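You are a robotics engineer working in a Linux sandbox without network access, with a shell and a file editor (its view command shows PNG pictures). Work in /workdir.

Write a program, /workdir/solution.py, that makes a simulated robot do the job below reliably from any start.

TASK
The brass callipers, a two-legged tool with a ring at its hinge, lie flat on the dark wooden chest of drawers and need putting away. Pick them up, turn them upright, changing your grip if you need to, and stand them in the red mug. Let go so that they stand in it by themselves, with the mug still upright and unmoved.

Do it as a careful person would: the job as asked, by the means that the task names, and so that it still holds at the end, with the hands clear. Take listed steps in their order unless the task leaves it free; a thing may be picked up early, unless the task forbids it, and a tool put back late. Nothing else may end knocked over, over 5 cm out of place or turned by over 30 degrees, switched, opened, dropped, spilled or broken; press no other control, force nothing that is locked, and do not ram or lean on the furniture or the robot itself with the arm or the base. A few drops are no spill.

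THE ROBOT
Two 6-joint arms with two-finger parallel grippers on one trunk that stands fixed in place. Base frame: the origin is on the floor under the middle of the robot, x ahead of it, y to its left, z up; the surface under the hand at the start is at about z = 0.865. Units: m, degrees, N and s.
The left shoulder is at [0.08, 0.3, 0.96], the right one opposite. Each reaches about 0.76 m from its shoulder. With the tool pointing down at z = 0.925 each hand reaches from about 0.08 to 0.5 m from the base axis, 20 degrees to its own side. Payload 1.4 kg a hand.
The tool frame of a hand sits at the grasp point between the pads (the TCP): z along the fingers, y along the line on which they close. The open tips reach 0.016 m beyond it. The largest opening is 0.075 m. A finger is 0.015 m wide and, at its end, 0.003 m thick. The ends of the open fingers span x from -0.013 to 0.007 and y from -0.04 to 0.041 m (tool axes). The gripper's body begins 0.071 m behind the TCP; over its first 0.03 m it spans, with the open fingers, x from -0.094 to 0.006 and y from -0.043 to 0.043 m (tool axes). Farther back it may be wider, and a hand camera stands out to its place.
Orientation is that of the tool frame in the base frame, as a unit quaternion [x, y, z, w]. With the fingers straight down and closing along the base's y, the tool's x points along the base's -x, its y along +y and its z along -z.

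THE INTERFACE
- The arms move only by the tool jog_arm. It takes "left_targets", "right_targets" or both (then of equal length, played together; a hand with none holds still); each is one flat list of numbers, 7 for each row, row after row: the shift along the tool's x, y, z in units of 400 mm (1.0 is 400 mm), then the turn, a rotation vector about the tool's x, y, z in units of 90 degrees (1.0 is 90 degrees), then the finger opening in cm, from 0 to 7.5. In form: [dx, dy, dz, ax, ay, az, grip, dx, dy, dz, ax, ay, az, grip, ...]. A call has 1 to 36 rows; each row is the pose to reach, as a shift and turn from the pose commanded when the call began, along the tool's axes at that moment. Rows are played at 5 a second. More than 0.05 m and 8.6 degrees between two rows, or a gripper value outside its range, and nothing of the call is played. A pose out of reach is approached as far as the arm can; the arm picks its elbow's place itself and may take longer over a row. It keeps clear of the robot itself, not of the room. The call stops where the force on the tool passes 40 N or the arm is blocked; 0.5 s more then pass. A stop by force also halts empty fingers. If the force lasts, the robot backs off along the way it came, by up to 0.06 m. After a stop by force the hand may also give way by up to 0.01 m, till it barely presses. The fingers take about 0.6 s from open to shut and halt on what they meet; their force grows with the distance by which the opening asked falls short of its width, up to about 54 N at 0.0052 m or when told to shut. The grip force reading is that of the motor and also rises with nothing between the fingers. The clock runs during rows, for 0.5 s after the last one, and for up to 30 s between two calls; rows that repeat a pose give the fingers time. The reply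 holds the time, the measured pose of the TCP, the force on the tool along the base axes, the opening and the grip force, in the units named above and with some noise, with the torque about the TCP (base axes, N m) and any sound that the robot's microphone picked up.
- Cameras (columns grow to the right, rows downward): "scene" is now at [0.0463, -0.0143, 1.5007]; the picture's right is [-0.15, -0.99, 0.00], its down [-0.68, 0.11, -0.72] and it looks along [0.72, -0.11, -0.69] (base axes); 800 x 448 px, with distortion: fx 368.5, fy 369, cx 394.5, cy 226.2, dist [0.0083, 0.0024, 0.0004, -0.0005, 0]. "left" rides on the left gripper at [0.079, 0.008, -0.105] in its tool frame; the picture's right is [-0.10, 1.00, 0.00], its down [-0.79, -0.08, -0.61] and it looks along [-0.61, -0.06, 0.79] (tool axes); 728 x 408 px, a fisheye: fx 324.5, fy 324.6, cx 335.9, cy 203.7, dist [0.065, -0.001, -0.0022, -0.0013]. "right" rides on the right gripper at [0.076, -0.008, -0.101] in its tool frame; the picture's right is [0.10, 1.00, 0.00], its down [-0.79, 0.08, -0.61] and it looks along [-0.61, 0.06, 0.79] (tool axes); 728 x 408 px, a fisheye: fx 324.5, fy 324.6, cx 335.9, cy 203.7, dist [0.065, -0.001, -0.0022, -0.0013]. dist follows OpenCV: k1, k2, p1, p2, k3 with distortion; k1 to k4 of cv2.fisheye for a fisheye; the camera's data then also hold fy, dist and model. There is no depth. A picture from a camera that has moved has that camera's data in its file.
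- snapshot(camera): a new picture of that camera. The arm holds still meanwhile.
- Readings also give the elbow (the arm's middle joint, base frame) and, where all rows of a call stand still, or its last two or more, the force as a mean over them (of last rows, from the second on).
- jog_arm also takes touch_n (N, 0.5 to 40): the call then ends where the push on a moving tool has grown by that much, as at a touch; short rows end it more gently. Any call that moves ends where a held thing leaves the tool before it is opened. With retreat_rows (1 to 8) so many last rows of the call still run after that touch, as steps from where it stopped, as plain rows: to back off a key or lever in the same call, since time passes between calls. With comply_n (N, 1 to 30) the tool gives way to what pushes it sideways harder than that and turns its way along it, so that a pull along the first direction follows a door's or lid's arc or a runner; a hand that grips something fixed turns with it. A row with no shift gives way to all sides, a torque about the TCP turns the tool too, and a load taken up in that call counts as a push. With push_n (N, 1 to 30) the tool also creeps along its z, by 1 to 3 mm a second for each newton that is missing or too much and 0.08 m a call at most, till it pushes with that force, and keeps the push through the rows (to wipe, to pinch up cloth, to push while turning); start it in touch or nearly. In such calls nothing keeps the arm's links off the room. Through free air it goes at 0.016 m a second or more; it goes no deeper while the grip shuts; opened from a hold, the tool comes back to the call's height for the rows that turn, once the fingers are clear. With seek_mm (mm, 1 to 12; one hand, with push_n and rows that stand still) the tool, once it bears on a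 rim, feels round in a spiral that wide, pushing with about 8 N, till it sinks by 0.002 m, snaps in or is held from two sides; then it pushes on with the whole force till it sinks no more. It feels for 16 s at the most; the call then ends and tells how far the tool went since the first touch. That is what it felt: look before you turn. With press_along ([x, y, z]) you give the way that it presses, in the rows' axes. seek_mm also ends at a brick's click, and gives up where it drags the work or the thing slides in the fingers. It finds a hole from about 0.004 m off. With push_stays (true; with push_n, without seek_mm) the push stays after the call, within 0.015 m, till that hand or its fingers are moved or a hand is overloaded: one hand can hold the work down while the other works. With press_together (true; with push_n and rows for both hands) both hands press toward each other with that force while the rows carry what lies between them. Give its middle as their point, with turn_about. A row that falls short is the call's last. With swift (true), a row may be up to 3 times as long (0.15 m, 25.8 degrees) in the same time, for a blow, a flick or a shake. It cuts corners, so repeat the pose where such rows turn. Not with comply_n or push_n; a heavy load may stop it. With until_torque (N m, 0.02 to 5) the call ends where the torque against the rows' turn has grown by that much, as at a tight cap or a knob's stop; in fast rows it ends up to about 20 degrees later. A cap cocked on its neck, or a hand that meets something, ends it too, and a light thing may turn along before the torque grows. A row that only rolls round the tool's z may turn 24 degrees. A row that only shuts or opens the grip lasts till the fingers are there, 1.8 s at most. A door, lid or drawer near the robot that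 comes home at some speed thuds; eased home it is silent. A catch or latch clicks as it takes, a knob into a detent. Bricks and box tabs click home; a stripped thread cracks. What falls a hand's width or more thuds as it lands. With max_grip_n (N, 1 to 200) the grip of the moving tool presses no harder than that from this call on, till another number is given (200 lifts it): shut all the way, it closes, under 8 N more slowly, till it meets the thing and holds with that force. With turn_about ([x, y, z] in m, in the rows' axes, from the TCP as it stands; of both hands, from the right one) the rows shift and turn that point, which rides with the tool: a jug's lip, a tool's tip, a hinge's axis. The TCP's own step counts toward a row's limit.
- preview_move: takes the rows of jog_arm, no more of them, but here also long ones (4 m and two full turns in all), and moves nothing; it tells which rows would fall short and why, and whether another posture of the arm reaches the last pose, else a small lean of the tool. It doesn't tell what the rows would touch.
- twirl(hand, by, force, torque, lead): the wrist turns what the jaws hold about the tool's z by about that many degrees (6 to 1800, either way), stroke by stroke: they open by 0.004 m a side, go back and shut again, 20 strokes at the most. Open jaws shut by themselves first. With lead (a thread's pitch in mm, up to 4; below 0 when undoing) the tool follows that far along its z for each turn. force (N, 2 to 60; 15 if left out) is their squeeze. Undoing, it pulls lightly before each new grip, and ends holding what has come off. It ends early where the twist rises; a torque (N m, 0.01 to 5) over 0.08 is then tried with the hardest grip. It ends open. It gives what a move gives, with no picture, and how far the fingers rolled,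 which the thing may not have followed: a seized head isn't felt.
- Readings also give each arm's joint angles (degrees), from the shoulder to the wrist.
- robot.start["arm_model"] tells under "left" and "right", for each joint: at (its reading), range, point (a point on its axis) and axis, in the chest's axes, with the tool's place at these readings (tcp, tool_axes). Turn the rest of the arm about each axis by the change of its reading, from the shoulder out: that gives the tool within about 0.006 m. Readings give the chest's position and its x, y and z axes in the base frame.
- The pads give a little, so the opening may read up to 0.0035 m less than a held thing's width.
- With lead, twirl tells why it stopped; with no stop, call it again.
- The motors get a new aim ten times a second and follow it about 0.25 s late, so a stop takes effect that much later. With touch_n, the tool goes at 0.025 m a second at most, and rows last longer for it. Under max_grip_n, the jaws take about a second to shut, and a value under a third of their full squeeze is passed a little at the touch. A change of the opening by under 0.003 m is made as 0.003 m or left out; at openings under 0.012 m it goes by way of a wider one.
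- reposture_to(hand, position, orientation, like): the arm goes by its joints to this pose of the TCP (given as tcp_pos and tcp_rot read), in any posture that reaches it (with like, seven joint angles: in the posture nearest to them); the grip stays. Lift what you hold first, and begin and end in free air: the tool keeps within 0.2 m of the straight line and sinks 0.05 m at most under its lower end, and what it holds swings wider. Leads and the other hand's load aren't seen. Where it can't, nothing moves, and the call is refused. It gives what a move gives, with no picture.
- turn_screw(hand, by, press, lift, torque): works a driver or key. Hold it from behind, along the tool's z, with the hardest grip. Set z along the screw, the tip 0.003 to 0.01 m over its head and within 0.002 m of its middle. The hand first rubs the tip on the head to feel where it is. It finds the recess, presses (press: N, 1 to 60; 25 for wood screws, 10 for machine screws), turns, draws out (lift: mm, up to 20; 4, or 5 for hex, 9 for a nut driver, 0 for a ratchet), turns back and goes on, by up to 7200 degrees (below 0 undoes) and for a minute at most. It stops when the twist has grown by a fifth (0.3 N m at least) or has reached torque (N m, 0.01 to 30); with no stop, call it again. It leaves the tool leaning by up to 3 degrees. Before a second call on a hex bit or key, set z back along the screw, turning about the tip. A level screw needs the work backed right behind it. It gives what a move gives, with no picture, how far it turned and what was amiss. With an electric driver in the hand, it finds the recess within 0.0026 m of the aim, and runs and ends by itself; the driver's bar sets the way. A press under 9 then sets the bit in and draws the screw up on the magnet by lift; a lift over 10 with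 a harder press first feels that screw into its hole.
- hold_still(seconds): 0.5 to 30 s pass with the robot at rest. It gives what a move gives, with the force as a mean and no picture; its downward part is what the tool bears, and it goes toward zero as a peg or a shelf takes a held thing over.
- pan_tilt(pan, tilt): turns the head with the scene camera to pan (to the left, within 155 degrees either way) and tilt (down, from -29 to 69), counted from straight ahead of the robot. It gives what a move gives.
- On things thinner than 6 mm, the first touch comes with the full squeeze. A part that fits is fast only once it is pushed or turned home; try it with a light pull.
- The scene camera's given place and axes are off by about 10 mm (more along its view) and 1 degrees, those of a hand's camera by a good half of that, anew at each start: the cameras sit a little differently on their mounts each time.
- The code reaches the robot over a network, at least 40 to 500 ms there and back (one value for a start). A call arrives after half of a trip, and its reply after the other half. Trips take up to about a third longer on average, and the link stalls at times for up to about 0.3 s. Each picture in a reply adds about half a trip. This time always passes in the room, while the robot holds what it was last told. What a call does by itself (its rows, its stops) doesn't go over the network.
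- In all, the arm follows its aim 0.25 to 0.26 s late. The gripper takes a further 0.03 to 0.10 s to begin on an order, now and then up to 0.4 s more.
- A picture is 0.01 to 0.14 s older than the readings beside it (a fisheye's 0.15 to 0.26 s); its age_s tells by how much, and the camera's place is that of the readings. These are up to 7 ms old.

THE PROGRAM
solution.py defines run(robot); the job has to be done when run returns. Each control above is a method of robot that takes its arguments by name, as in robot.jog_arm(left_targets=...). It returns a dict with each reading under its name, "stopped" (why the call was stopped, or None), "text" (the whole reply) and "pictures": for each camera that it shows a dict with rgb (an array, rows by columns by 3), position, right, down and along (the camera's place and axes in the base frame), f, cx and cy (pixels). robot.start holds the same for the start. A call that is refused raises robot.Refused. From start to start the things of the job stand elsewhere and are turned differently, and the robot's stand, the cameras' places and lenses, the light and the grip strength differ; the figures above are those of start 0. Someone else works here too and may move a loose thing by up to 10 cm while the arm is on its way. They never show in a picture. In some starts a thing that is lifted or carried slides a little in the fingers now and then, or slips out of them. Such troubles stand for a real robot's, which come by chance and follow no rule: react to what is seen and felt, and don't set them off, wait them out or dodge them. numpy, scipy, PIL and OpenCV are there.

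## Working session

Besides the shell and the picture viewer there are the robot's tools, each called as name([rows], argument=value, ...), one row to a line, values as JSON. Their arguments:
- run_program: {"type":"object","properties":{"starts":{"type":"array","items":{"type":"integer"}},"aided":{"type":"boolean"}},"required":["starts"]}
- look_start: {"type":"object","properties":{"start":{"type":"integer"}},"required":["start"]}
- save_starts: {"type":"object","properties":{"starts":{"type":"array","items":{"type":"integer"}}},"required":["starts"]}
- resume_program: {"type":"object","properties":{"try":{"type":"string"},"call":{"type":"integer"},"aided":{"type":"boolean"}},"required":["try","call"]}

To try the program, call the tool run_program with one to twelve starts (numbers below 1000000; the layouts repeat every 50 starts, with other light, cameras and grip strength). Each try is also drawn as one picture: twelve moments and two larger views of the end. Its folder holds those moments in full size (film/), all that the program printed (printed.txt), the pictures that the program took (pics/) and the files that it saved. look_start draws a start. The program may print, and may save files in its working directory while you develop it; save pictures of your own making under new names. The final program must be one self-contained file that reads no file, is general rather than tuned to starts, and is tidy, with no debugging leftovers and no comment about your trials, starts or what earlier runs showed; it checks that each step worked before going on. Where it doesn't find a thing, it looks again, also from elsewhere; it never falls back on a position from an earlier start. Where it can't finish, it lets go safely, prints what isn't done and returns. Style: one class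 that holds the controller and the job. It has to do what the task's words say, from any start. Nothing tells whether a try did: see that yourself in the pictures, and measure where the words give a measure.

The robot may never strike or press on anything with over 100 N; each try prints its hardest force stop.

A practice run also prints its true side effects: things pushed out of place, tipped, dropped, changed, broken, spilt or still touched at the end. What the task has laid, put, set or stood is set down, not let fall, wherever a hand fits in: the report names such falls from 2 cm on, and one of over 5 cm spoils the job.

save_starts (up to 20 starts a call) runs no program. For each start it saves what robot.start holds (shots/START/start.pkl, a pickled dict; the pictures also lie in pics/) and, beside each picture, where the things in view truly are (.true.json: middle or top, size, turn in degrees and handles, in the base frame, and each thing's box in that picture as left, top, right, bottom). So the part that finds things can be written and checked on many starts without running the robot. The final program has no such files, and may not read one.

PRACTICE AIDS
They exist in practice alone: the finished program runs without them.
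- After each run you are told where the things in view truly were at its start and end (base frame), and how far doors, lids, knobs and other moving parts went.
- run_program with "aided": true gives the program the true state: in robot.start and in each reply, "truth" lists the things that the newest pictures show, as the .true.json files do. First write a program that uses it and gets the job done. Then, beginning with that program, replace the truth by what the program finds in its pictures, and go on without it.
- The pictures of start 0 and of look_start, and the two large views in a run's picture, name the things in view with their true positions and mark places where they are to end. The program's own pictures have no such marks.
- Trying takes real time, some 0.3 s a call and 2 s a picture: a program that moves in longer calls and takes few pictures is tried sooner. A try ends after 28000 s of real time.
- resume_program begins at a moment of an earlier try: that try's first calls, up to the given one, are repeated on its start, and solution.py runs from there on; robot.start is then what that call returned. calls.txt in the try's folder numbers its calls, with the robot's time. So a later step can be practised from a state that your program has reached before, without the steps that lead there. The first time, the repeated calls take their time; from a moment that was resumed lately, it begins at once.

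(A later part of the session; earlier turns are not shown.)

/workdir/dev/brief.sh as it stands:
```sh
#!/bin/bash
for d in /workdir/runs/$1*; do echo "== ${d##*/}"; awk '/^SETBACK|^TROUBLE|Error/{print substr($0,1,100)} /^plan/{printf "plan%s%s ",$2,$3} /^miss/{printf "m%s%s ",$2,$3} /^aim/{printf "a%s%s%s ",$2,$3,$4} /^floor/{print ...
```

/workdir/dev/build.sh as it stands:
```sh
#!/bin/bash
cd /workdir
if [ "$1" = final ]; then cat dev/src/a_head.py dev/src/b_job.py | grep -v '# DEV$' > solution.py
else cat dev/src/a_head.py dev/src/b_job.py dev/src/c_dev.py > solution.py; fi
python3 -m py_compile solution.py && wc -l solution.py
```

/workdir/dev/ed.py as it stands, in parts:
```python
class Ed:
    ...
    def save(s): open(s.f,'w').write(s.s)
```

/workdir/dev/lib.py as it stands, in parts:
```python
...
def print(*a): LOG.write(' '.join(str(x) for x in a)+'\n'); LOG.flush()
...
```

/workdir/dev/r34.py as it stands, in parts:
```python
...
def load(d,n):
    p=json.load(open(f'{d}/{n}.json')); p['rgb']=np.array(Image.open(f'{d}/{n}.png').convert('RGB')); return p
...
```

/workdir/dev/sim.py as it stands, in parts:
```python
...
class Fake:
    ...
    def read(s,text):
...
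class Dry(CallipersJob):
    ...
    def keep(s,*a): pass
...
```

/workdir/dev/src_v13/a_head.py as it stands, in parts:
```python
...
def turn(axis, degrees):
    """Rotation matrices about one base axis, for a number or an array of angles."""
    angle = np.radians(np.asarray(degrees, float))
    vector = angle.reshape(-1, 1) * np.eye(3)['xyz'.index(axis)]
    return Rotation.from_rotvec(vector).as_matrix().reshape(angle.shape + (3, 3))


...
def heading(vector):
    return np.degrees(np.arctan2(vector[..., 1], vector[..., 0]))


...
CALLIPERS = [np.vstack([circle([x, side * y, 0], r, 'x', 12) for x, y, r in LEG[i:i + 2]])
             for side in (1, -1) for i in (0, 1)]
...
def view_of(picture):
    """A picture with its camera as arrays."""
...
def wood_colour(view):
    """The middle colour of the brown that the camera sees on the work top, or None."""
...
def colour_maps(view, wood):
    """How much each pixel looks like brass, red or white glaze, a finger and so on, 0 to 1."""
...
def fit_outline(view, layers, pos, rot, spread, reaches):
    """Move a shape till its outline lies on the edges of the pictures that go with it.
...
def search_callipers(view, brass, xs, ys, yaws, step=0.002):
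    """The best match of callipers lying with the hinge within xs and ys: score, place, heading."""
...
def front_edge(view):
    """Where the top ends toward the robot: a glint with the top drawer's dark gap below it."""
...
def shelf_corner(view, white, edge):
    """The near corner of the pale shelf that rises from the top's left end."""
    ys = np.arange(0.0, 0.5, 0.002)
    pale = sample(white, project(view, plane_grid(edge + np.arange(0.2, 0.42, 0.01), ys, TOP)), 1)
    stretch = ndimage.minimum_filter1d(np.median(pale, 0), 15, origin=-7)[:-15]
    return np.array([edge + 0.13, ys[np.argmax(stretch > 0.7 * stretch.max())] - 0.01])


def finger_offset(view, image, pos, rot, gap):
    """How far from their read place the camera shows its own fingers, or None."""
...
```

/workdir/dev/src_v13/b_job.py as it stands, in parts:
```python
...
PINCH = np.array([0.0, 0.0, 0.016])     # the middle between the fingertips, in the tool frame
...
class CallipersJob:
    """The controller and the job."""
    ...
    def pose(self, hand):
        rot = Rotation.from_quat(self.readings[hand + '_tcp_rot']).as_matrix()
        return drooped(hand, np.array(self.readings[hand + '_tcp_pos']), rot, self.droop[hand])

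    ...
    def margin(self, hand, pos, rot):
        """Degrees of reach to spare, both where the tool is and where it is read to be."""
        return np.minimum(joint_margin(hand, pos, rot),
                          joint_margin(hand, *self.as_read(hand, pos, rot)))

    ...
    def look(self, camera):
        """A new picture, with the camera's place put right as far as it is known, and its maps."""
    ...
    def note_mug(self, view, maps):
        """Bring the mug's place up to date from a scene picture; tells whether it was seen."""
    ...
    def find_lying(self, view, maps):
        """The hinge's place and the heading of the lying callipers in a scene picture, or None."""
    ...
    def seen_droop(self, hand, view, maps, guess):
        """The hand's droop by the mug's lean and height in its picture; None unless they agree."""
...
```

```bash
cd /workdir; dev/build.sh
```

```text
1532 solution.py
```

run_program(starts=[42,44,46], aided=true)

```text
start 42: the program ran to its end; ended at 236 s after 122 calls; force stops 0; side effects: none; picture: runs/044_start42/film.png
truly, at the start (base frame, m): brass map callipers middle [0.573, -0.02, 0.872], turned -90.0 degrees; red mug top [0.471, 0.087, 0.872], turned 25.0 degrees; magnifying glass middle [0.49, -0.22, 0.874], turned -90.0 degrees; wax tin middle [0.48, -0.42, 0.876], turned -90.0 degrees; plan chest paper drawer middle [0.528, -0.19, 0.754], slid to 0.0 (shut 0.0, open 0.344); duster middle [0.48, -0.55, 0.88]; polishing pad middle [0.63, -0.42, 0.88]; mug middle [0.487, 0.095, 0.912], turned 25.0 degrees; plan chest prints drawer middle [0.528, -0.19, 0.632], slid to 0.0 (shut 0.0, open 0.344); book middle [0.602, 0.403, 0.9], turned -90.0 degrees; book middle [0.606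, 0.432, 0.901], turned -90.0 degrees; book middle [0.612, 0.493, 0.911], turned -90.0 degrees; book middle [0.63, 0.463, 0.918], turned -90.0 degrees; wax drawer middle [0.726, -0.3, 1.071], slid to -0.0 (shut 0.0, open 0.104); book middle [0.607, 0.547, 0.893], turned -90.0 degrees; book middle [0.635, 0.519, 0.914], turned -90.0 degrees
truly, at the end (base frame, m): brass map callipers middle [0.476, 0.113, 0.956], turned -11.0 degrees; red mug top [0.471, 0.087, 0.872], turned 25.0 degrees; wax tin middle [0.48, -0.42, 0.876], turned -90.0 degrees; magnifying glass middle [0.491, -0.221, 0.874], turned -92.0 degrees; duster middle [0.48, -0.55, 0.88]; mug middle [0.487, 0.094, 0.912], turned 25.0 degrees; book middle [0.602, 0.403, 0.9], turned -90.0 degrees; book middle [0.606, 0.432, 0.901], turned -90.0 degrees; book middle [0.612, 0.493, 0.911], turned -90.0 degrees; polishing pad middle [0.63, -0.42, 0.88]; plan chest paper drawer middle [0.528, -0.19, 0.754], slid to 0.0 (shut 0.0, open 0.344); book middle [0.63, 0.463, 0.918], turned -90.0 degrees; book middle [0.607, 0.547, 0.893], turned -90.0 degrees; book middle [0.635, 0.519, 0.914], turned -90.0 degrees; book middle [0.61, 0.573, 0.891], turned -90.0 degrees
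truly, parts that move: plan chest paper drawer slides from 0 (shut) to 344 (open) mm: 0 at the start, 0 to 0 on the way, 0 at the end; plan chest prints drawer slides from 0 (shut) to 344 (open) mm: 0 at the start, 0 to 0 on the way, 0 at the end; wax drawer slides from 0 (shut) to 104 (open) mm: -0 at the start, -0 to -0 on the way, -0 at the end; cord drawer slides from 0 (shut) to 104 (open) mm: -0 at the start, -0 to -0 on the way, -0 at the end; thread drawer slides from 0 (shut) to 104 (open) mm: 0 at the start, 0 to 0 on the way, 0 at the end; corners drawer slides from 0 (shut) to 104 (open) mm: -0 at the start, -0 to -0 on the way, -0 at the end; plan chest railways drawer slides from 0 (shut) to 344 (open) mm: 0 at the start, 0 to 0 on the way, 0 at the end; screws drawer slides from 0 (shut) to 104 (open) mm: 0 at the start, 0 to 0 on the way, 0 at the end
Setback: stopped in row 5 (right hand): the held thing left the tool; the commanded pose is now the measured one
The callipers stand in the mug.

start 44: the program ran to its end; ended at 495 s after 320 calls; force stops 0; side effects: none; picture: runs/044_start44/film.png
truly, at the start (base frame, m): brass map callipers middle [0.573, -0.07, 0.872], turned -90.0 degrees; red mug top [0.566, 0.177, 0.872], turned -99.0 degrees; magnifying glass middle [0.49, -0.27, 0.874], turned -90.0 degrees; wax tin middle [0.48, -0.47, 0.876], turned -90.0 degrees; plan chest paper drawer middle [0.528, -0.24, 0.754], slid to 0.0 (shut 0.0, open 0.344); book middle [0.602, 0.353, 0.9], turned -90.0 degrees; mug middle [0.563, 0.159, 0.912], turned -99.0 degrees; book middle [0.606, 0.382, 0.901], turned -90.0 degrees; book middle [0.612, 0.443, 0.911], turned -90.0 degrees; book middle [0.63, 0.413,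 0.918], turned -90.0 degrees; polishing pad middle [0.63, -0.47, 0.88]; book middle [0.607, 0.497, 0.893], turned -90.0 degrees; plan chest prints drawer middle [0.528, -0.24, 0.632], slid to 0.0 (shut 0.0, open 0.344); book middle [0.635, 0.469, 0.914], turned -90.0 degrees; book middle [0.61, 0.523, 0.891], turned -90.0 degrees; duster middle [0.48, -0.6, 0.88]
truly, at the end (base frame, m): brass map callipers middle [0.594, 0.178, 0.956], turned -89.0 degrees; red mug top [0.567, 0.178, 0.872], turned -101.0 degrees; magnifying glass middle [0.49, -0.27, 0.874], turned -90.0 degrees; wax tin middle [0.48, -0.47, 0.876], turned -90.0 degrees; duster middle [0.48, -0.6, 0.88]; book middle [0.602, 0.353, 0.9], turned -90.0 degrees; book middle [0.606, 0.382, 0.901], turned -90.0 degrees; mug middle [0.564, 0.16, 0.912], turned -101.0 degrees; book middle [0.612, 0.443, 0.911], turned -90.0 degrees; plan chest paper drawer middle [0.528, -0.24, 0.754], slid to 0.0 (shut 0.0, open 0.344); book middle [0.63, 0.413, 0.918], turned -90.0 degrees; book middle [0.607, 0.497, 0.893], turned -90.0 degrees; book middle [0.61, 0.523, 0.891], turned -90.0 degrees; book middle [0.635, 0.469, 0.914], turned -90.0 degrees; polishing pad middle [0.63, -0.47, 0.88]; book middle [0.613, 0.557, 0.901], turned -90.0 degrees
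truly, parts that move: plan chest paper drawer slides from 0 (shut) to 344 (open) mm: 0 at the start, 0 to 0 on the way, 0 at the end; plan chest prints drawer slides from 0 (shut) to 344 (open) mm: 0 at the start, 0 to 0 on the way, 0 at the end; wax drawer slides from 0 (shut) to 104 (open) mm: -0 at the start, -0 to -0 on the way, -0 at the end; thread drawer slides from 0 (shut) to 104 (open) mm: 0 at the start, 0 to 0 on the way, 0 at the end; corners drawer slides from 0 (shut) to 104 (open) mm: -0 at the start, -0 to -0 on the way, -0 at the end; plan chest railways drawer slides from 0 (shut) to 344 (open) mm: 0 at the start, 0 to 0 on the way, 0 at the end; chalk drawer slides from 0 (shut) to 104 (open) mm: -0 at the start, -0 to -0 on the way, -0 at the end; screws drawer slides from 0 (shut) to 104 (open) mm: 0 at the start, 0 to 0 on the way, 0 at the end
Setback: the left hand does not see the mug
Setback: the left hand does not see the mug
Setback: stopped in row 5 (right hand): the held thing left the tool; the commanded pose is now the measured one
Setback: the mug is out of reach
Setback: stopped in row 5 (right hand): the held thing left the tool; the commanded pose is now the measured one
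The callipers stand in the mug.

start 46: the program ran to its end; ended at 222 s after 119 calls; force stops 0; side effects: none; picture: runs/044_start46/film.png
truly, at the start (base frame, m): brass map callipers middle [0.523, -0.02, 0.872], turned -90.0 degrees; red mug top [0.418, 0.109, 0.872], turned 172.0 degrees; magnifying glass middle [0.44, -0.22, 0.874], turned -90.0 degrees; wax tin middle [0.43, -0.42, 0.876], turned -90.0 degrees; mug middle [0.4, 0.111, 0.912], turned 172.0 degrees; plan chest paper drawer middle [0.478, -0.19, 0.754], slid to 0.0 (shut 0.0, open 0.344); book middle [0.552, 0.403, 0.9], turned -90.0 degrees; book middle [0.556, 0.432, 0.901], turned -90.0 degrees; duster middle [0.43, -0.55, 0.88]; polishing pad middle [0.58, -0.42, 0.88]; book middle [0.58, 0.463, 0.918], turned -90.0 degrees; book middle [0.562, 0.493, 0.911], turned -90.0 degrees; plan chest prints drawer middle [0.478, -0.19, 0.632], slid to 0.0 (shut 0.0, open 0.344); book middle [0.557, 0.547, 0.893], turned -90.0 degrees; book middle [0.585, 0.519, 0.914], turned -90.0 degrees; book middle [0.56, 0.573, 0.891], turned -90.0 degrees
truly, at the end (base frame, m): brass map callipers middle [0.435, 0.13, 0.956], turned -39.0 degrees; red mug top [0.418, 0.109, 0.872], turned 172.0 degrees; wax tin middle [0.43, -0.42, 0.876], turned -90.0 degrees; magnifying glass middle [0.44, -0.22, 0.874], turned -90.0 degrees; duster middle [0.43, -0.55, 0.88]; mug middle [0.4, 0.111, 0.912], turned 172.0 degrees; book middle [0.552, 0.403, 0.9], turned -90.0 degrees; book middle [0.556, 0.432, 0.901], turned -90.0 degrees; book middle [0.562, 0.493, 0.911], turned -90.0 degrees; polishing pad middle [0.58, -0.42, 0.88]; book middle [0.58, 0.463, 0.918], turned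 -90.0 degrees; plan chest paper drawer middle [0.478, -0.19, 0.754], slid to 0.0 (shut 0.0, open 0.344); book middle [0.557, 0.547, 0.893], turned -90.0 degrees; book middle [0.585, 0.519, 0.914], turned -90.0 degrees; book middle [0.56, 0.573, 0.891], turned -90.0 degrees; book middle [0.575, 0.591, 0.911], turned -90.0 degrees
truly, parts that move: plan chest paper drawer slides from 0 (shut) to 344 (open) mm: 0 at the start, 0 to 0 on the way, 0 at the end; plan chest prints drawer slides from 0 (shut) to 344 (open) mm: 0 at the start, 0 to 0 on the way, 0 at the end; wax drawer slides from 0 (shut) to 104 (open) mm: -0 at the start, -0 to -0 on the way, -0 at the end; cord drawer slides from 0 (shut) to 104 (open) mm: -0 at the start, -0 to -0 on the way, -0 at the end; thread drawer slides from 0 (shut) to 104 (open) mm: 0 at the start, 0 to 0 on the way, 0 at the end; corners drawer slides from 0 (shut) to 104 (open) mm: -0 at the start, -0 to -0 on the way, -0 at the end; chalk drawer slides from 0 (shut) to 104 (open) mm: -0 at the start, -0 to -0 on the way, -0 at the end; screws drawer slides from 0 (shut) to 104 (open) mm: 0 at the start, 0 to 0 on the way, 0 at the end
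Setback: stopped in row 5 (right hand): the held thing left the tool; the commanded pose is now the measured one
The callipers stand in the mug.
```

```bash
cd /workdir; cp dev/final_v13.py solution.py; dev/brief.sh 044; for s in 42 44; do echo == $s; grep -E '^(droop|gauged|mount|agree|inspect|follow|contact|SETBACK|error)' runs/044_start$s/log.txt | cut -c1-130 | head -44; done
```

```text
== 044_start42
plan3.208(right, plan3.621(right, m[2.2,0.7, SETBACK stopped in row 5 (right hand): the held thing left the tool; the commanded pose is now the m
m[0.2,4.1, a[-6.5,11.2,65.4]mm a[1.5,2.1,36.9]mm fl0.002 st1.206 
== 044_start44
st0.487 SETBACK the left hand does not see the mug
st0.477 st0.521 SETBACK the left hand does not see the mug
st0.493 plan2.689(right, plan3.708(right, st0.493 m[-2.9,2.0, SETBACK stopped in row 5 (right hand): the held thing left the tool; the commanded pose is now the m
st0.500 m[-6.7,1.4, m[1.6,-1.1, a[16.6,-4.5,42.4]mm a[8.9,-4.0,12.9]mm a[-6.2,3.7,16.6]mm a[2.2,-0.7,28.4]mm TROUBLE legs not seen inside
TROUBLE legs not seen inside
TROUBLE not in
a[23.1,-7.8,51.3]mm a[0.4,1.5,16.3]mm TROUBLE legs not seen inside
TROUBLE legs not seen inside
TROUBLE not in
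SETBACK the mug is out of reach
st0.544 m[-3.3,2.2, SETBACK stopped in row 5 (right hand): the held thing left the tool; the commanded pose is now the m
st0.531 plan2.449(right, st0.520 m[1.8,0.9, a[9.1,-1.0,43.2]mm a[0.5,2.4,17.9]mm TROUBLE legs not seen inside
TROUBLE legs not seen inside
TROUBLE not in
a[6.5,1.5,43.6]mm a[2.6,3.5,23.9]mm TROUBLE legs not seen inside
fl0.001 st1.110 
== 044_start46
st0.324 st0.322 st0.389 plan0.883(right, plan1.881(right, st0.420 m[0.9,0.7, SETBACK stopped in row 5 (right hand): the held thing left the tool; the commanded pose is now the m
st0.446 m[1.3,1.5, a[17.5,15.5,57.7]mm a[2.8,2.5,24.2]mm fl0.004 st1.313 
== 42
droop left 0 0.520 0.209
droop left 0.365 0.169 -0.149
gauged left 0.375 margin 17.634 [0.2891, 0.1869, 1.0999]
droop right 0 -3.993 -4.123
droop right -4.058 -0.079 -0.004
gauged right -4.100 margin 20.628 [0.3254, -0.0385, 1.1]
mount [-3.3, -7.2, 1.5]mm
inspect 0.720 [0.622, -0.0365, 0.8702] [-0.8297, -1.0018, -1.0304] 0.915
agree [15.4, -30.7, -0.0]mm -1.023
inspect 0.730 [0.6186, -0.0363, 0.871] [-0.6947, -0.823, -1.22] 0.899
agree [12.4, -30.8, -0.0]mm -1.215
follow 0.930 [0.6162, -0.0273, 0.8724] [-0.4, 7.2, 4.3]mm [0.8857, -0.3041, 0.8886] 0.805
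contact expected 0.880
inspect 0.700 [0.4748, -0.114, 0.8685] [0.3282, 1.4808, -0.7808] 0.980
agree [-5.0, 5.5, 0.0]mm -0.777
follow 0.820 [0.4731, -0.1115, 0.872] [-3.5, 2.9, 1.0]mm [0.0743, 0.0976, -0.1243] 0.487
contact expected 0.883
follow 0.800 [0.4708, -0.1112, 0.8734] [-2.3, 0.2, 0.4]mm [0.2213, -0.4113, 0.0849] 0.484
SETBACK stopped in row 5 (right hand): the held thing left the tool; the commanded pose is now the measured one
inspect 0.660 [0.4763, -0.1146, 0.8687] [0.6389, 1.5693, -0.7621] 0.986
agree [-0.4, -0.8, 0.0]mm -0.754
follow 0.840 [0.4737, -0.1123, 0.8723] [-4.5, 3.1, 0.7]mm [0.1625, -0.1139, -0.1711] 0.469
contact expected 0.884
follow 0.850 [0.4721, -0.1104, 0.873] [-1.6, 1.9, 0.3]mm [0.1529, -0.112, 0.3508] 0.498
== 44
droop left 0 -7.848 3.451
droop left 10 -16.302 -6.270
droop left -10 11.334 12.030
droop left 1.682 -9.404 1.915
SETBACK the left hand does not see the mug
droop right 0 3.779 1.560
droop right 2.670 -1.409 -2.428
gauged right 0.751 margin 39.128 [0.4051, 0.0209, 1.0675]
droop left 0 -9.634 3.980
droop left 10 -18.220 -5.583
droop left -10 11.338 12.099
droop left 1.719 -11.168 2.397
SETBACK the left hand does not see the mug
mount [5.0, 0.3, 5.8]mm
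inspect 0.680 [0.6146, -0.0647, 0.8756] [-0.7, -1.9, 5.1] 0.960
agree [0.8, 14.3, 0.0]mm 5.079
inspect 0.700 [0.6158, -0.065, 0.8748] [-0.4, -1.7, 5.0] 0.972
agree [2.2, 13.6, 0.0]mm 5.014
follow 0.950 [0.6163, -0.0635, 0.874] [3.0, 0.9, 0.5]mm [-0.2256, -1.3034, 0.0772] 0.846
contact expected 0.882
inspect 0.650 [0.4864, -0.1101, 0.8745] [-1.0, 0.8, 5.0] 0.978
agree [5.2, -0.4, 0.0]mm 4.944
follow 0.910 [0.4827, -0.1165, 0.8759] [-4.5, -7.5, -0.2]mm [-0.0027, -0.2122, -0.1177] 0.461
contact expected 0.888
follow 0.890 [0.4848, -0.1144, 0.8726] [2.1, 2.2, 0.5]mm [0.1063, -0.5473, 0.2292] 0.496
SETBACK stopped in row 5 (right hand): the held thing left the tool; the commanded pose is now the measured one
inspect 0.660 [0.4878, -0.1131, 0.8739] [-1.3, 1.0, 5.0] 0.981
agree [-0.6, -0.1, 0.0]mm 4.944
follow 0.900 [0.4841, -0.1187, 0.8753] [-4.7, -7.1, -0.1]mm [0.0825, -0.3727, 0.0353] 0.452
contact expected 0.887
follow 0.870 [0.4874, -0.1165, 0.871] [3.2, 2.2, -0.4]mm [0.1843, -0.1862, 0.0916] 0.483
follow 0.910 [0.4859, -0.1182, 0.8721] [-1.5, -1.7, 1.1]mm [0.0926, 0.1184, -0.1381] 0.472
contact expected 0.884
follow 0.910 [0.4858, -0.1176, 0.8731] [-0.1, 0.6, 1.0]mm [0.212, -0.447, -0.0542] 0.472
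SETBACK the mug is out of reach
inspect 0.670 [0.4888, -0.1123, 0.8745] [-0.8, 1.0, 5.0] 0.975
agree [0.8, -0.9, 0.0]mm 4.966
follow 0.910 [0.4843, -0.1178, 0.8759] [-5.6, -6.5, -0.3]mm [0.0257, -0.336, -0.0129] 0.448
contact expected 0.887
follow 0.890 [0.4869, -0.1156, 0.8721] [2.6, 2.2, 0.2]mm [0.1136, -0.5591, 0.2191] 0.495
SETBACK stopped in row 5 (right hand): the held thing left the tool; the commanded pose is now the measured one
inspect 0.660 [0.5127, -0.1195, 0.8739] [-1.6, 0.8, 4.6] 0.975
agree [-2.3, 1.0, 0.0]mm 4.621
follow 0.900 [0.5122, -0.1189, 0.8717] [-1.4, -1.3, -1.8]mm [0.1335, -0.0312, 0.6067] 0.909
```

```bash
cd /workdir; ls runs/043_start42/pics/*.png | sed 's/.*\///; s/.png//' | tr '\n' ' '; echo; cat runs/043_start42/printed.txt | head -20; ls runs/043_start42
```

```text
000_left 000_right 000_scene 007_scene 009_scene 010_left 012_scene 014_scene 015_right 017_scene 020_scene 021_right 023_scene 025_scene 026_right 032_right 049_scene 052_scene 053_right 057_right 063_right 067_scene 071_scene 072_right 077_right 094_scene 098_scene 099_right 103_right 120_scene 123_scene 124_left 130_left 144_scene 147_scene 148_right 153_right 161_right 164_right 167_right 169_right 170_scene 172_left 174_left 178_right 179_scene 181_left 183_left 186_right 189_right 190_scene 192_left 194_left 197_right 198_scene 200_left 202_left 205_right 208_right 209_scene 211_left 213_left 217_right 218_scene 220_left 222_left 240_scene 243_scene 244_right 249_right 254_right 260_right 272_right 278_right 283_right 286_scene 289_scene 290_right 294_right 303_right 309_right 322_right 328_scene 331_scene 332_right 336_right 341_right 347_right 352_right 358_right 379_scene 382_scene 383_right 387_right 392_right 397_right 402_right 408_right 413_right 415_scene 419_scene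 420_right 425_right 441_scene 444_scene 445_right 449_right 454_right 460_right 470_right 476_right 481_right 484_scene 487_scene 488_right 492_right 499_right 502_right 504_right 506_right 507_scene 509_left 511_left 514_right 515_scene 517_left 519_left 521_right 522_scene 524_left 526_left 530_right 533_right 534_scene 536_left 538_left 540_right 541_scene 543_left 545_left 548_right 551_right 552_scene 554_left 556_left 559_right 560_scene 562_left 564_left 587_scene 590_scene 591_right 595_right 600_right 606_right 616_right 622_right 627_right 630_scene 633_scene 634_right 639_right 645_right 652_scene 654_scene 655_right 660_right 667_right 672_right 679_right 685_right 693_right 696_right 698_right 700_right 701_scene 703_left 705_left 708_right 709_scene 711_left 713_left 720_right 722_left 735_scene 
Setback: the callipers are not where they were seen
Setback: the fingers did not close on the callipers
Setback: the fingers did not close on the callipers
Setback: the callipers did not go into the mug
Setback: the fingers did not come to the hinge
Setback: the fingers did not close on the callipers
Setback: nothing was met on the way down
Setback: the callipers are not where they were seen
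Setback: the fingers did not come to the hinge
Setback: the callipers did not go into the mug
Setback: the fingers did not come to the hinge
Setback: stopped in row 4 (right hand): the held thing left the tool; the commanded pose is now the measured one
The callipers stand in the mug.
calls.txt
film
film.png
pics
printed.txt
solution.py
```

```bash
cd /workdir; python3 - <<'E'
from PIL import Image, ImageDraw
def sheet(run,names,out,cols=3,w=600):
    ims=[]
    for n in names:
        im=Image.open(f'runs/{run}/pics/{n}.png').convert('RGB'); im=im.resize((w,int(im.height*w/im.width))); ImageDraw.Draw(im).text((4,4),n,fill=(0,255,0)); ims.append(im)
    h=max(i.height for i in ims); S=Image.new('RGB',(cols*w,h*((len(ims)+cols-1)//cols)))
    for k,i in enumerate(ims): S.paste(i,((k%cols)*w,(k//cols)*h))
    S.save(out)
sheet('043_start42','021_right 032_right 053_right 057_right 063_right 077_right 103_right 130_left 161_right 254_right 260_right 272_right'.split(),'dev/s42.png')
E
cat runs/043_start42/pics/021_right.json | head -c 900; echo; ls runs/044_start44/pics/*left.png | sed 's/.*\///; s/.png//' | tr '\n' ' '
```

```text
{"position": [0.254, -0.0144, 1.0282], "right": [-0.0911, 0.9875, -0.1286], "down": [0.1593, 0.142, 0.977], "along": [0.9831, 0.0685, -0.1702], "f": 324.5, "cx": 335.9, "cy": 203.7, "fy": 324.6, "dist": [0.065, -0.001, -0.0022, -0.0013], "model": "fisheye", "age_s": 0.215}
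000_left 011_left 023_left 121_left 123_left 130_left 132_left 138_left 140_left 147_left 149_left 163_left 165_left 173_left 175_left 180_left 182_left 189_left 191_left 262_left 265_left 272_left 275_left 277_left 279_left 286_left 298_left 304_left 307_left 314_left 325_left 
```

View /workdir/dev/s42.png

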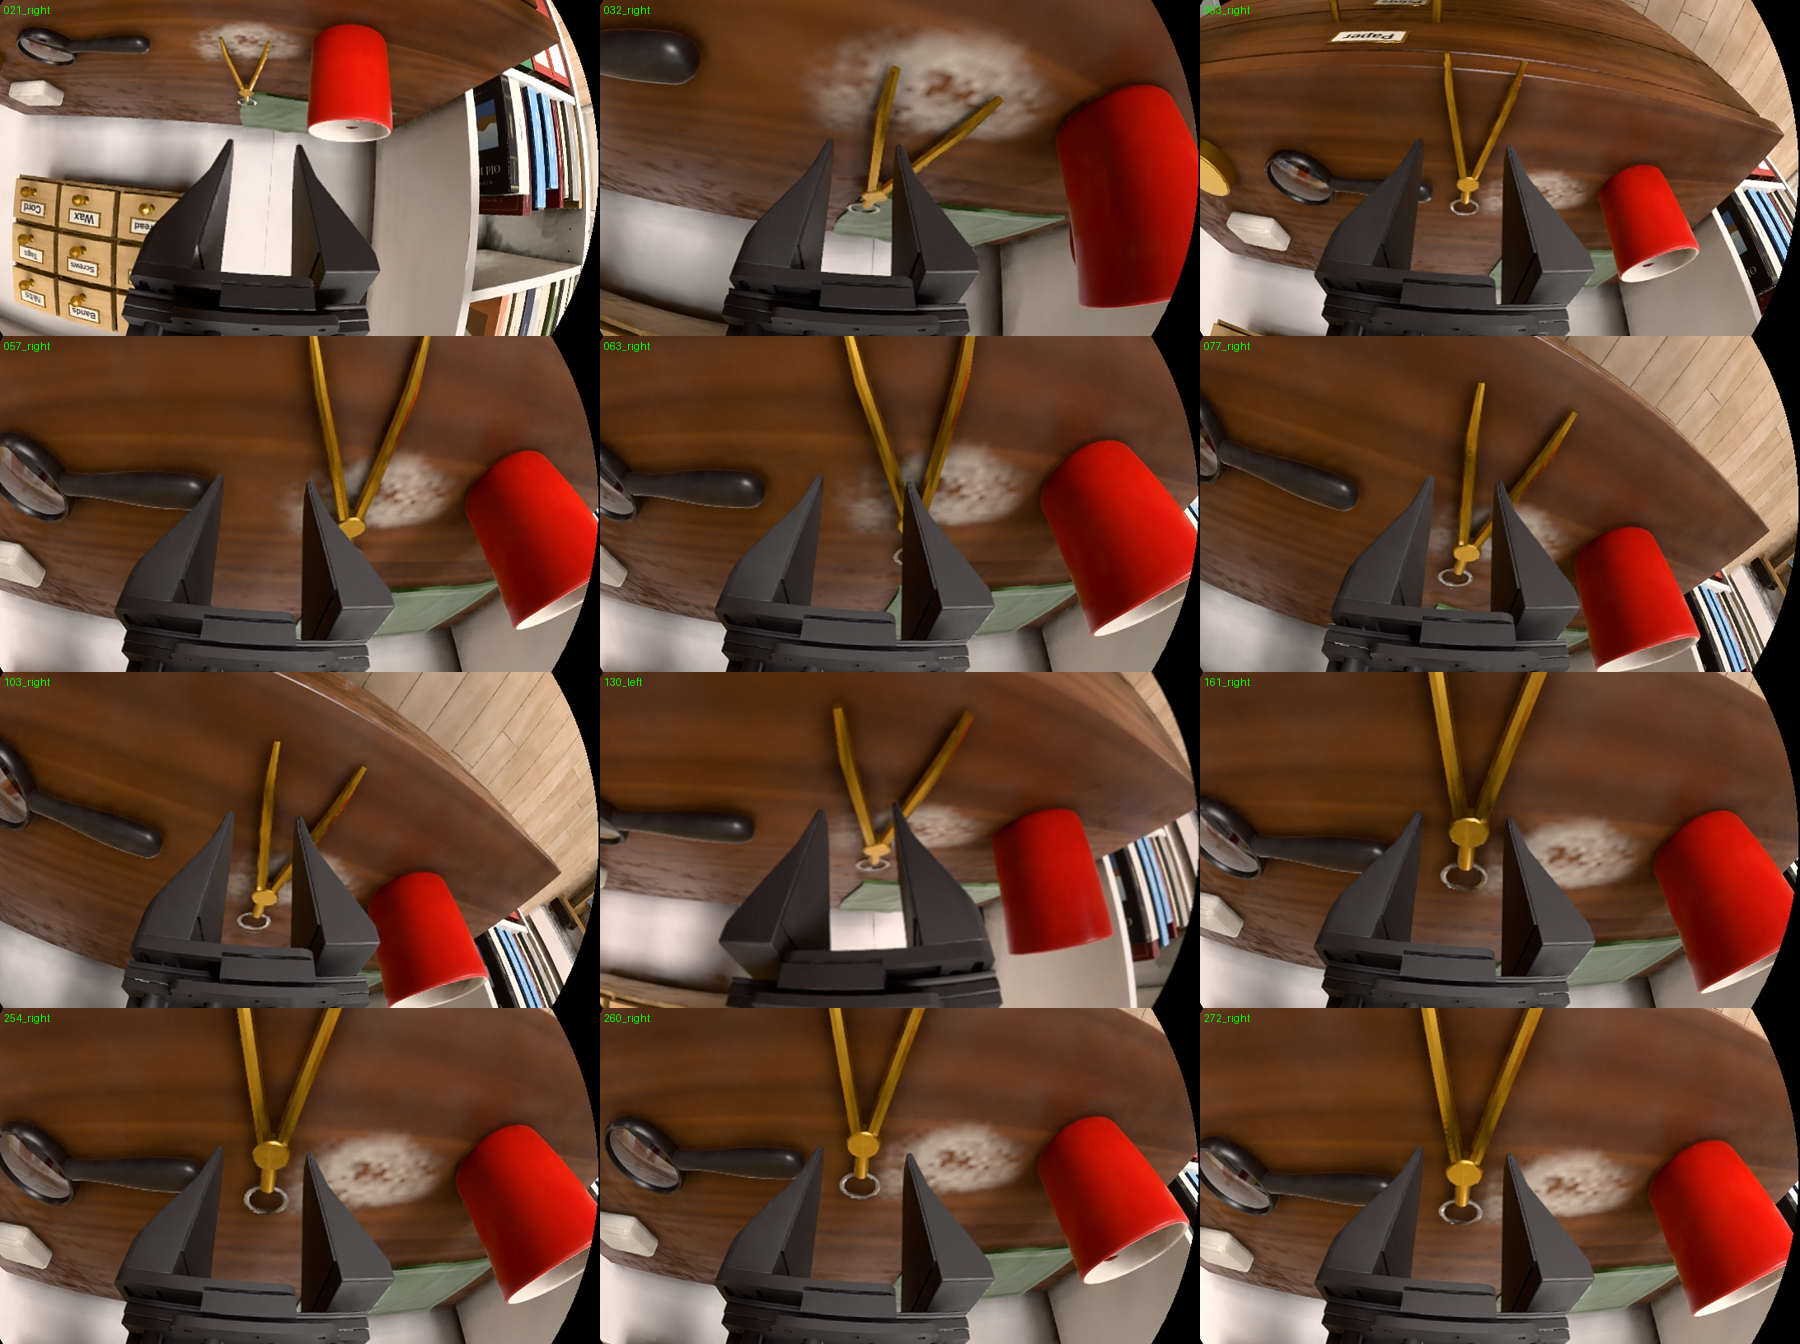

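```bash
cd /workdir; cat > dev/mount42.py <<'E'
import os; os.environ['OMP_NUM_THREADS']='1'
import pickle,json,sys,glob
from PIL import Image
exec(open('dev/src/a_head.py').read())
K=[d for t,d in pickle.load(open('runs/044_start42/keep.pkl','rb')) if t=='snap' and d['camera']=='right']
d=K[0]; v=view_of(d['picture']); R=Rotation.from_quat(d['state']['right_tcp_rot']).as_matrix(); p=np.array(d['state']['right_tcp_pos'])
cp,cR=(v['pos']-p)@R,R.T@v['rot']; print(cp)
def go(pic,gap,tag):
    v=view_of(pic); w=wood_colour(v); maps=colour_maps(v,w if w is not None else (80,45,15))
    R=v['rot']@cR.T; p=v['pos']-R@cp
    o=finger_offset(v,maps['finger'],p,R,gap); print(tag,gap,w,None if o is None else (1000*o@R).round(1))
for d in K[1:8]: go(d['picture'],d['state']['right_finger_gap'],'aided%d'%d['n'])
for n,g in (('021',.034),('026',.034),('032',.034),('053',.046),('057',.046),('077',.034),('148',.046),('161',.046),('244',.046)):
    j=json.load(open(f'runs/043_start42/pics/{n}_right.json')); j['rgb']=np.array(Image.open(f'runs/043_start42/pics/{n}_right.png').convert('RGB')); go(j,g,n)
E
python3 dev/mount42.py; cat runs/043_start42/calls.txt | sed -n '1,34p' | tr '\n' ';'
```

```text
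[ 0.07911758 -0.00803607 -0.10470993]
aided19 0.0341 [101.177734  62.486984  36.88884 ] [-3.3 -7.1  1.2]
aided24 0.0341 [103.66599   64.679695  38.689217] [-3.3 -7.1  1.3]
aided29 0.0341 [97.11482  59.430088 34.15439 ] [-3.5 -7.   1.5]
aided47 0.0459 [85.16552  48.808743 25.236809] [-3.9 -7.   1.9]
aided52 0.0459 [79.79648  46.220863 24.90685 ] [-3.9 -7.   2.2]
aided59 0.0456 [89.68877  52.607075 29.230722] [-3.6 -7.   1.9]
aided69 0.0462 [83.24838  47.423344 24.607105] [-3.7 -7.   1.4]
021 0.034 [98.4474   60.920357 36.077682] [-3.1 -7.1  1. ]
026 0.034 [103.412285  64.36267   38.43062 ] [-3.  -7.1  0.8]
032 0.034 [87.00211  52.55952  29.746077] [-3.3 -6.9  1.3]
053 0.046 [87.85142 50.01232 25.94879] [-4.2 -7.   2.1]
057 0.046 [91.597694 53.462532 27.95526 ] [-4.  -7.   2.6]
077 0.034 [85.82914  48.473938 24.033981] [-4.2 -6.9  2.4]
148 0.046 [95.031364 54.881023 29.145784] [-3.8 -7.   2. ]
161 0.046 [87.56536  50.916298 27.727882] [-3.7 -7.   1.9]
244 0.046 [81.62007  46.216805 23.938656] [-4.4 -6.9  2.7]
1 1.6 s jog_arm;2 2.9 s jog_arm;3 4.5 s jog_arm;4 6.1 s jog_arm;5 7.2 s pan_tilt;6 7.3 s snapshot;7 12.2 s jog_arm;8 12.3 s snapshot;9 12.5 s snapshot;10 14.6 s jog_arm;11 14.7 s snapshot;12 19.4 s jog_arm;13 19.4 s snapshot;14 19.8 s snapshot;15 22.9 s jog_arm;16 23.0 s snapshot;17 50.4 s jog_arm;18 50.5 s snapshot;19 50.8 s snapshot;20 53.8 s jog_arm;21 53.8 s snapshot;22 57.6 s jog_arm;23 57.7 s snapshot;24 57.9 s snapshot;25 73.0 s jog_arm;26 74.0 s jog_arm;27 75.0 s jog_arm;28 75.9 s jog_arm;29 76.0 s snapshot;30 76.9 s jog_arm;31 77.9 s jog_arm;32 78.9 s jog_arm;33 79.8 s jog_arm;34 80.6 s jog_arm;
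```

```bash
cd /workdir; cat > dev/replay42.py <<'E'
import os; os.environ['OMP_NUM_THREADS']='1'
import pickle,json,sys,glob
from PIL import Image
exec(open('dev/src/a_head.py').read()+open('dev/src/b_job.py').read())
np.set_printoptions(suppress=True,precision=3,linewidth=200)
K=[d for t,d in pickle.load(open('runs/044_start42/keep.pkl','rb')) if t=='snap' and d['camera']=='right']
d=K[0]; v=view_of(d['picture']); R=Rotation.from_quat(d['state']['right_tcp_rot']).as_matrix(); p=np.array(d['state']['right_tcp_pos'])
cp,cR=(v['pos']-p)@R,R.T@v['rot']
def load(n):
    j=json.load(open(f'runs/043_start42/pics/{n}.json')); j['rgb']=np.array(Image.open(f'runs/043_start42/pics/{n}.png').convert('RGB')); return j
class Rob:
    start=dict(d['state'])
    def snapshot(s,camera): return {'pictures':{camera:s.pic}}
CallipersJob.log=staticmethod(lambda *a:None); CallipersJob.keep=staticmethod(lambda *a:None)
rob=Rob(); J=CallipersJob(rob)
def at(n):
    rob.pic=load(n)
    if 'right' in n:
        v=view_of(rob.pic); R=v['rot']@cR.T; J.readings=dict(J.readings,right_tcp_pos=v['pos']-R@cp,right_tcp_rot=Rotation.from_matrix(R).as_quat())
    return J.look(n[4:])
v,m=at('012_scene'); J.edge=front_edge(v); J.shelf=shelf_corner(v,m['white'],J.edge); J.note_mug(v,m); print(J.mug,J.find_lying(v,m))
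v,m=at('015_right'); r=J.seen_droop('right',v,m,0); dr=J.seen_droop('right',v,m,r); print('droop',r,dr)
J.droop['right']=dr; J.mount['right']=np.array([-3.1,-7.1,1])/1000
for n in sorted(os.path.basename(f)[:-4] for f in glob.glob('runs/043_start42/pics/*_right.png'))[2:]:
    if not (int(n[:3])<165 or 240<int(n[:3])<420): continue
    v,m=at(n); p,R=J.pose('right'); best=None
    sc,pl,yw=search_callipers(v,m['brass'],(0.42,0.66),(-0.2,0.05),np.arange(-60,60,3))
    pl,ax,(sh,)=fit_outline(v,[(m['brass'],CALLIPERS)],pl,turn('z',yw),[0.02,0.02,0.02,3,3,5],(12,10,7,5,3,2))
    tip=(p+R@PINCH-pl)@ax
    print(n,'tcp',(p*1000).round(0),'tilt %.0f yaw %.0f'%(np.degrees(np.arccos(-R[2,2])),heading(-R[:,0])),'marg %.0f'%J.margin('right',p,R),'hinge',(pl*1000).round(0),'%.0f'%heading(ax[:,0]),'sh %.2f'%sh,'tip rel',(tip*1000).round(0))
E
python3 dev/replay42.py
```

```text
[0.466 0.1   0.865] (array([ 0.604, -0.003,  0.87 ]), np.float64(0.7822338554891581))
droop -4.030615609418112 -4.125694487012507
021_right tcp [ 382.   -7. 1012.] tilt 45 yaw 2 marg 38 hinge [621. -36. 871.] -0 sh 0.93 tip rel [-225.   28.  135.]
026_right tcp [ 384.   -9. 1014.] tilt 46 yaw 1 marg 38 hinge [621. -36. 871.] -0 sh 0.90 tip rel [-223.   25.  137.]
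032_right tcp [535. -54. 891.] tilt 27 yaw 10 marg 23 hinge [617. -27. 871.] 1 sh 0.83 tip rel [-75. -25.   8.]
053_right tcp [ 377. -108.  942.] tilt 10 yaw 0 marg 19 hinge [ 479. -100.  868.] -1 sh 0.98 tip rel [-100.   -8.   57.]
057_right tcp [ 478. -101.  895.] tilt 9 yaw -1 marg 11 hinge [520. -38. 867.] 11 sh 0.78 tip rel [-51. -54.  14.]
063_right tcp [482. -73. 885.] tilt 8 yaw -0 marg -1 hinge [520. -38. 863.] 11 sh 0.62 tip rel [-42. -27.   6.]
072_right tcp [417. -66. 941.] tilt 10 yaw 10 marg 11 hinge [517. -46. 868.] 9 sh 0.97 tip rel [-100.   -4.   54.]
077_right tcp [446. -76. 900.] tilt 5 yaw 19 marg 7 hinge [519. -44. 868.] 10 sh 0.80 tip rel [-76. -20.  15.]
099_right tcp [418. -64. 942.] tilt 10 yaw 10 marg 10 hinge [517. -46. 868.] 9 sh 0.97 tip rel [-100.   -2.   55.]
103_right tcp [434. -81. 903.] tilt 4 yaw 19 marg 7 hinge [519. -45. 868.] 9 sh 0.83 tip rel [-89. -21.  19.]
148_right tcp [370. -79. 943.] tilt 10 yaw 0 marg 17 hinge [470. -92. 869.] -1 sh 0.97 tip rel [-98.  12.  56.]
153_right tcp [470. -93. 895.] tilt 8 yaw -1 marg 10 hinge [466. -88. 873.] -1 sh 0.46 tip rel [ 6. -5.  7.]
161_right tcp [464. -90. 884.] tilt 8 yaw -1 marg 13 hinge [465. -87. 874.] -1 sh 0.50 tip rel [ 1. -3. -6.]
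164_right tcp [463. -90. 934.] tilt 11 yaw -1 marg 9 hinge [495. -90. 899.] -3 sh 0.62 tip rel [-29.  -1.  20.]
244_right tcp [377. -93. 943.] tilt 10 yaw -1 marg 18 hinge [475. -94. 868.] -2 sh 0.98 tip rel [-97.  -2.  56.]
249_right tcp [477. -95. 901.] tilt 9 yaw -2 marg 9 hinge [475. -91. 872.] -2 sh 0.49 tip rel [ 4. -4. 13.]
254_right tcp [468. -94. 898.] tilt 7 yaw -2 marg 8 hinge [472. -90. 874.] -2 sh 0.54 tip rel [-2. -4.  8.]
260_right tcp [460. -90. 914.] tilt 9 yaw -2 marg 10 hinge [472. -91. 872.] -2 sh 0.56 tip rel [-10.   1.  26.]
272_right tcp [458. -92. 892.] tilt 9 yaw -2 marg 15 hinge [473. -92. 872.] -2 sh 0.56 tip rel [-13.  -1.   4.]
278_right tcp [463. -93. 911.] tilt 10 yaw -3 marg 12 hinge [472. -92. 873.] -2 sh 0.56 tip rel [-8.  0. 22.]
283_right tcp [464. -93. 920.] tilt 10 yaw -3 marg 9 hinge [473. -93. 873.] -3 sh 0.56 tip rel [-7.  0. 31.]
290_right tcp [376. -94. 942.] tilt 10 yaw -1 marg 18 hinge [477. -95. 868.] -2 sh 0.96 tip rel [-99.  -3.  56.]
294_right tcp [478. -95. 897.] tilt 9 yaw -2 marg 9 hinge [474. -91. 873.] -2 sh 0.45 tip rel [ 7. -3.  9.]
303_right tcp [472. -96. 887.] tilt 8 yaw -2 marg 11 hinge [473. -90. 873.] -2 sh 0.52 tip rel [ 1. -6. -1.]
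309_right tcp [468. -91. 905.] tilt 9 yaw -2 marg 11 hinge [473. -91. 872.] -2 sh 0.53 tip rel [-2.  0. 17.]
322_right tcp [467. -92. 891.] tilt 9 yaw -3 marg 14 hinge [473. -91. 873.] -2 sh 0.52 tip rel [-3. -1.  2.]
332_right tcp [ 376. -105.  942.] tilt 10 yaw 6 marg 20 hinge [476. -93. 869.] 5 sh 0.96 tip rel [-99.  -3.  56.]
336_right tcp [477. -93. 899.] tilt 9 yaw 5 marg 9 hinge [474. -90. 874.] 5 sh 0.48 tip rel [ 5. -2. 10.]
341_right tcp [476. -92. 910.] tilt 9 yaw 5 marg 6 hinge [473. -89. 874.] 5 sh 0.48 tip rel [ 4. -3. 20.]
347_right tcp [451. -92. 926.] tilt 9 yaw 5 marg 10 hinge [478. -90. 867.] 5 sh 0.64 tip rel [-25.   1.  43.]
352_right tcp [448. -94. 928.] tilt 9 yaw 5 marg 9 hinge [475. -91. 872.] 5 sh 0.66 tip rel [-25.  -1.  40.]
358_right tcp [432. -96. 944.] tilt 11 yaw 5 marg 12 hinge [472. -91. 872.] 5 sh 0.75 tip rel [-39.  -1.  55.]
383_right tcp [ 378. -104.  942.] tilt 10 yaw 6 marg 19 hinge [477. -92. 869.] 5 sh 0.98 tip rel [-98.  -3.  55.]
387_right tcp [477. -94. 898.] tilt 8 yaw 5 marg 8 hinge [476. -90. 873.] 5 sh 0.48 tip rel [ 3. -3.  9.]
392_right tcp [474. -93. 905.] tilt 8 yaw 5 marg 5 hinge [473. -89. 874.] 5 sh 0.50 tip rel [ 2. -4. 15.]
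397_right tcp [456. -93. 921.] tilt 9 yaw 5 marg 9 hinge [473. -91. 871.] 5 sh 0.60 tip rel [-15.  -0.  33.]
402_right tcp [453. -94. 919.] tilt 8 yaw 5 marg 9 hinge [478. -90. 868.] 5 sh 0.66 tip rel [-24.  -2.  35.]
408_right tcp [437. -93. 937.] tilt 9 yaw 5 marg 10 hinge [475. -91. 870.] 5 sh 0.74 tip rel [-37.   2.  50.]
413_right tcp [438. -94. 946.] tilt 10 yaw 5 marg 8 hinge [478. -92. 867.] 5 sh 0.74 tip rel [-39.   3.  62.]
```

```bash
cd /workdir; grep -h 'out of reach' runs/*/log.txt | grep -v '^SETBACK' | sed 's/^[^[]*\[//' | cut -c1-260 | sed -E 's/[0-9]+(\.[0-9]+)?/N/g' | sort | uniq -c | sort -rn | head; grep -l 'out of reach' runs/*/log.txt | wc -l;  for f in $(grep -l "\[.*out of reach" runs/0[2-4]*/log.txt | tail -8); do echo $f; grep -m1 -B1 -A3 "\[.*out of reach" $f | cut -c1-250; done; grep -rl reposture dev/*.py runs/*/solution.py 2>/dev/null | head -3
```

```text
     21 'right hand out of reach, approached as far as the arm can: row N (row N: joint N, N at its end (N is at the shoulder); short by N m and N degrees)', 'stops so far: N, the hardest at N N']
      8 'right hand out of reach, approached as far as the arm can: row N (row N: joint N at its end (N is at the shoulder); short by N m and N degrees)']
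      7 'right hand out of reach, approached as far as the arm can: row N (row N: joint N, N at its end (N is at the shoulder); short by N m and N degrees)', 'stops so far: N, the hardest at N N', 'st
      5 'right hand out of reach, approached as far as the arm can: row N (row N: joint N, N at its end (N is at the shoulder); short by N m and N degrees)', 'stops so far: N, the hardest at N N', 's
      5 "right hand out of reach, approached as far as the arm can: row N (row N: the arm can't take that pose from this posture; short by N m and N degrees)"]
      1 'right hand out of reach, approached as far as the arm can: row N (row N: the arm would meet the other arm; short by N m and N degrees)']
      1 'right hand out of reach, approached as far as the arm can: row N (row N: the arm is stretched; short by N m and N degrees)']
      1 'left hand out of reach, approached as far as the arm can: row N (row N: the arm would meet the other arm; short by N m and N degrees)']
      1 'left hand out of reach, approached as far as the arm can: row N (row N: joint N at its end (N is at the shoulder); short by N m and N degrees)']
19
runs/020_start109/log.txt
follow 0.900 [0.6702, -0.0748, 0.863] [6.2, 6.9, -0.4]mm [0.2441, 0.5817, 0.1877] 0.795
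#21 t54 r at 585 -94 893.6 lag -5 -4 -1 r0.6 g34.3 ["right hand out of reach, approached as far as the arm can: row 1 (row 1: the arm can't take that pose from this posture; short by 0.003 m and 0.0 degrees)"]
SETBACK the right arm fell short
#22 t56 r at 592 -91 943.4 lag 7 3 8 r2.4 g34.3 
#23 t59 r at 250 -359 983.7 lag 1 1 -6 r0.5 g34.3 
runs/020_start110/log.txt
follow 0.900 [0.6155, -0.0226, 0.8644] [8.2, 10.2, 4.0]mm [0.7993, -0.1823, 0.9779] 0.805
#20 t59 r at 533 -48 895.7 lag -3 -4 2 r0.3 g34.1 ["right hand out of reach, approached as far as the arm can: row 1 (row 1: the arm can't take that pose from this posture; short by 0.003 m and 0.0 degrees)"]
SETBACK the right arm fell short
#21 t61 r at 533 -48 924.7 lag 0 0 -10 r0.7 g34.1 
#22 t64 r at 254 -360 987.0 lag 5 -1 -3 r0.8 g34.1 
runs/021_start109/log.txt
follow 0.890 [0.5286, -0.138, 0.8659] [3.4, 10.9, 0.3]mm [-0.3027, -1.3156, -0.4334] 0.480
#43 t80 r at 524 -142 892.0 lag -4 -6 -1 r0.7 g45.9 ['right hand out of reach, approached as far as the arm can: row 1 (row 1: joint 4 at its end (1 is at the shoulder); short by 0.004 m and 0.0 degrees)']
#44 t81 r at 537 -137 898.0 lag 13 5 28 r5.2 g45.9 
#45 t83 r at 526 -141 887.8 lag 2 1 22 r1.9 g45.9 
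#46 t84 r at 521 -142 883.4 lag -3 -0 21 r0.5 g45.9 
runs/024_start259/log.txt
follow 0.900 [0.6707, -0.0757, 0.8644] [7.7, 5.4, 1.0]mm [0.1335, 1.0471, 0.1037] 0.769
#16 t43 r at 574 -94 910.4 lag -2 -1 12 r1.7 g34.3 ["right hand out of reach, approached as far as the arm can: row 1 (row 1: the arm can't take that pose from this posture; short by 0.006 m and 0.0 degrees)"]
contact expected 0.877
#17 t45 r at 577 -92 892.3 lag 3 2 12 r1.5 g34.3 
#18 t46 r at 568 -96 879.8 lag -5 -2 3 r1.2 g34.3 
runs/026_start360/log.txt
follow 0.840 [0.4929, -0.0713, 0.871] [8.0, 1.6, 2.9]mm [-0.4218, -1.4153, -0.0698] 0.502
#71 t188 r at 483 -73 888.7 lag -10 -3 -8 r1.9 g45.9 ['right hand out of reach, approached as far as the arm can: row 1 (row 1: joint 4 at its end (1 is at the shoulder); short by 0.005 m and 0.0 degrees)']
contact expected 0.882
#72 t189 r at 490 -69 893.8 lag 7 4 8 r2.4 g45.9 
#73 t190 r at 490 -69 895.2 lag 7 4 13 r3.5 g45.9 
runs/036_start84/log.txt
SETBACK stopped in row 13 (right hand): the arm was blocked; the commanded pose is now the measured one
#50 t102 r at 574 -346 964.1 lag 324 14 -26 r7.0 g45.8 ['right hand out of reach, approached as far as the arm can: row 1 (row 1: joint 3, 4 at its end (1 is at the shoulder); short by 0.033 m and 1.0 degrees)', 'stops so far: 2, the hardest at 63 N'
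#51 snap scene None None
edge 0.361 shelf [0.491, 0.264]
mug 0.830 [0.4166, 0.0199, 0.8651] [-36.5, 62.8, -0.0]mm (0.549, 1.000)
runs/040_start609/log.txt
follow 0.860 [0.6727, -0.0731, 0.8627] [7.5, 10.2, 0.2]mm [0.0142, 0.44, 0.586] 0.793
#30 t77 r at 568 -98 886.2 lag -11 -5 -5 r1.1 g34.6 ["right hand out of reach, approached as far as the arm can: row 1 (row 1: the arm can't take that pose from this posture; short by 0.009 m and 0.0 degrees)"]
contact expected 0.874
#31 t78 r at 573 -97 887.0 lag 5 1 9 r1.9 g34.6 
#32 t78 r at 572 -97 885.9 lag 4 1 12 r2.0 g34.6 
runs/040_start610/log.txt
follow 0.870 [0.6179, -0.0196, 0.8617] [8.3, 15.5, 6.2]mm [0.7829, -0.0613, 1.5587] 0.773
#31 t104 r at 533 -50 890.8 lag -7 -8 -2 r0.8 g34.1 ["right hand out of reach, approached as far as the arm can: row 1 (row 1: the arm can't take that pose from this posture; short by 0.007 m and 0.0 degrees)"]
contact expected 0.874
#32 t106 r at 539 -47 888.2 lag 6 4 10 r2.4 g34.1 
#33 t106 r at 537 -48 886.6 lag 4 2 12 r2.1 g34.1 
runs/037_start34/solution.py
```

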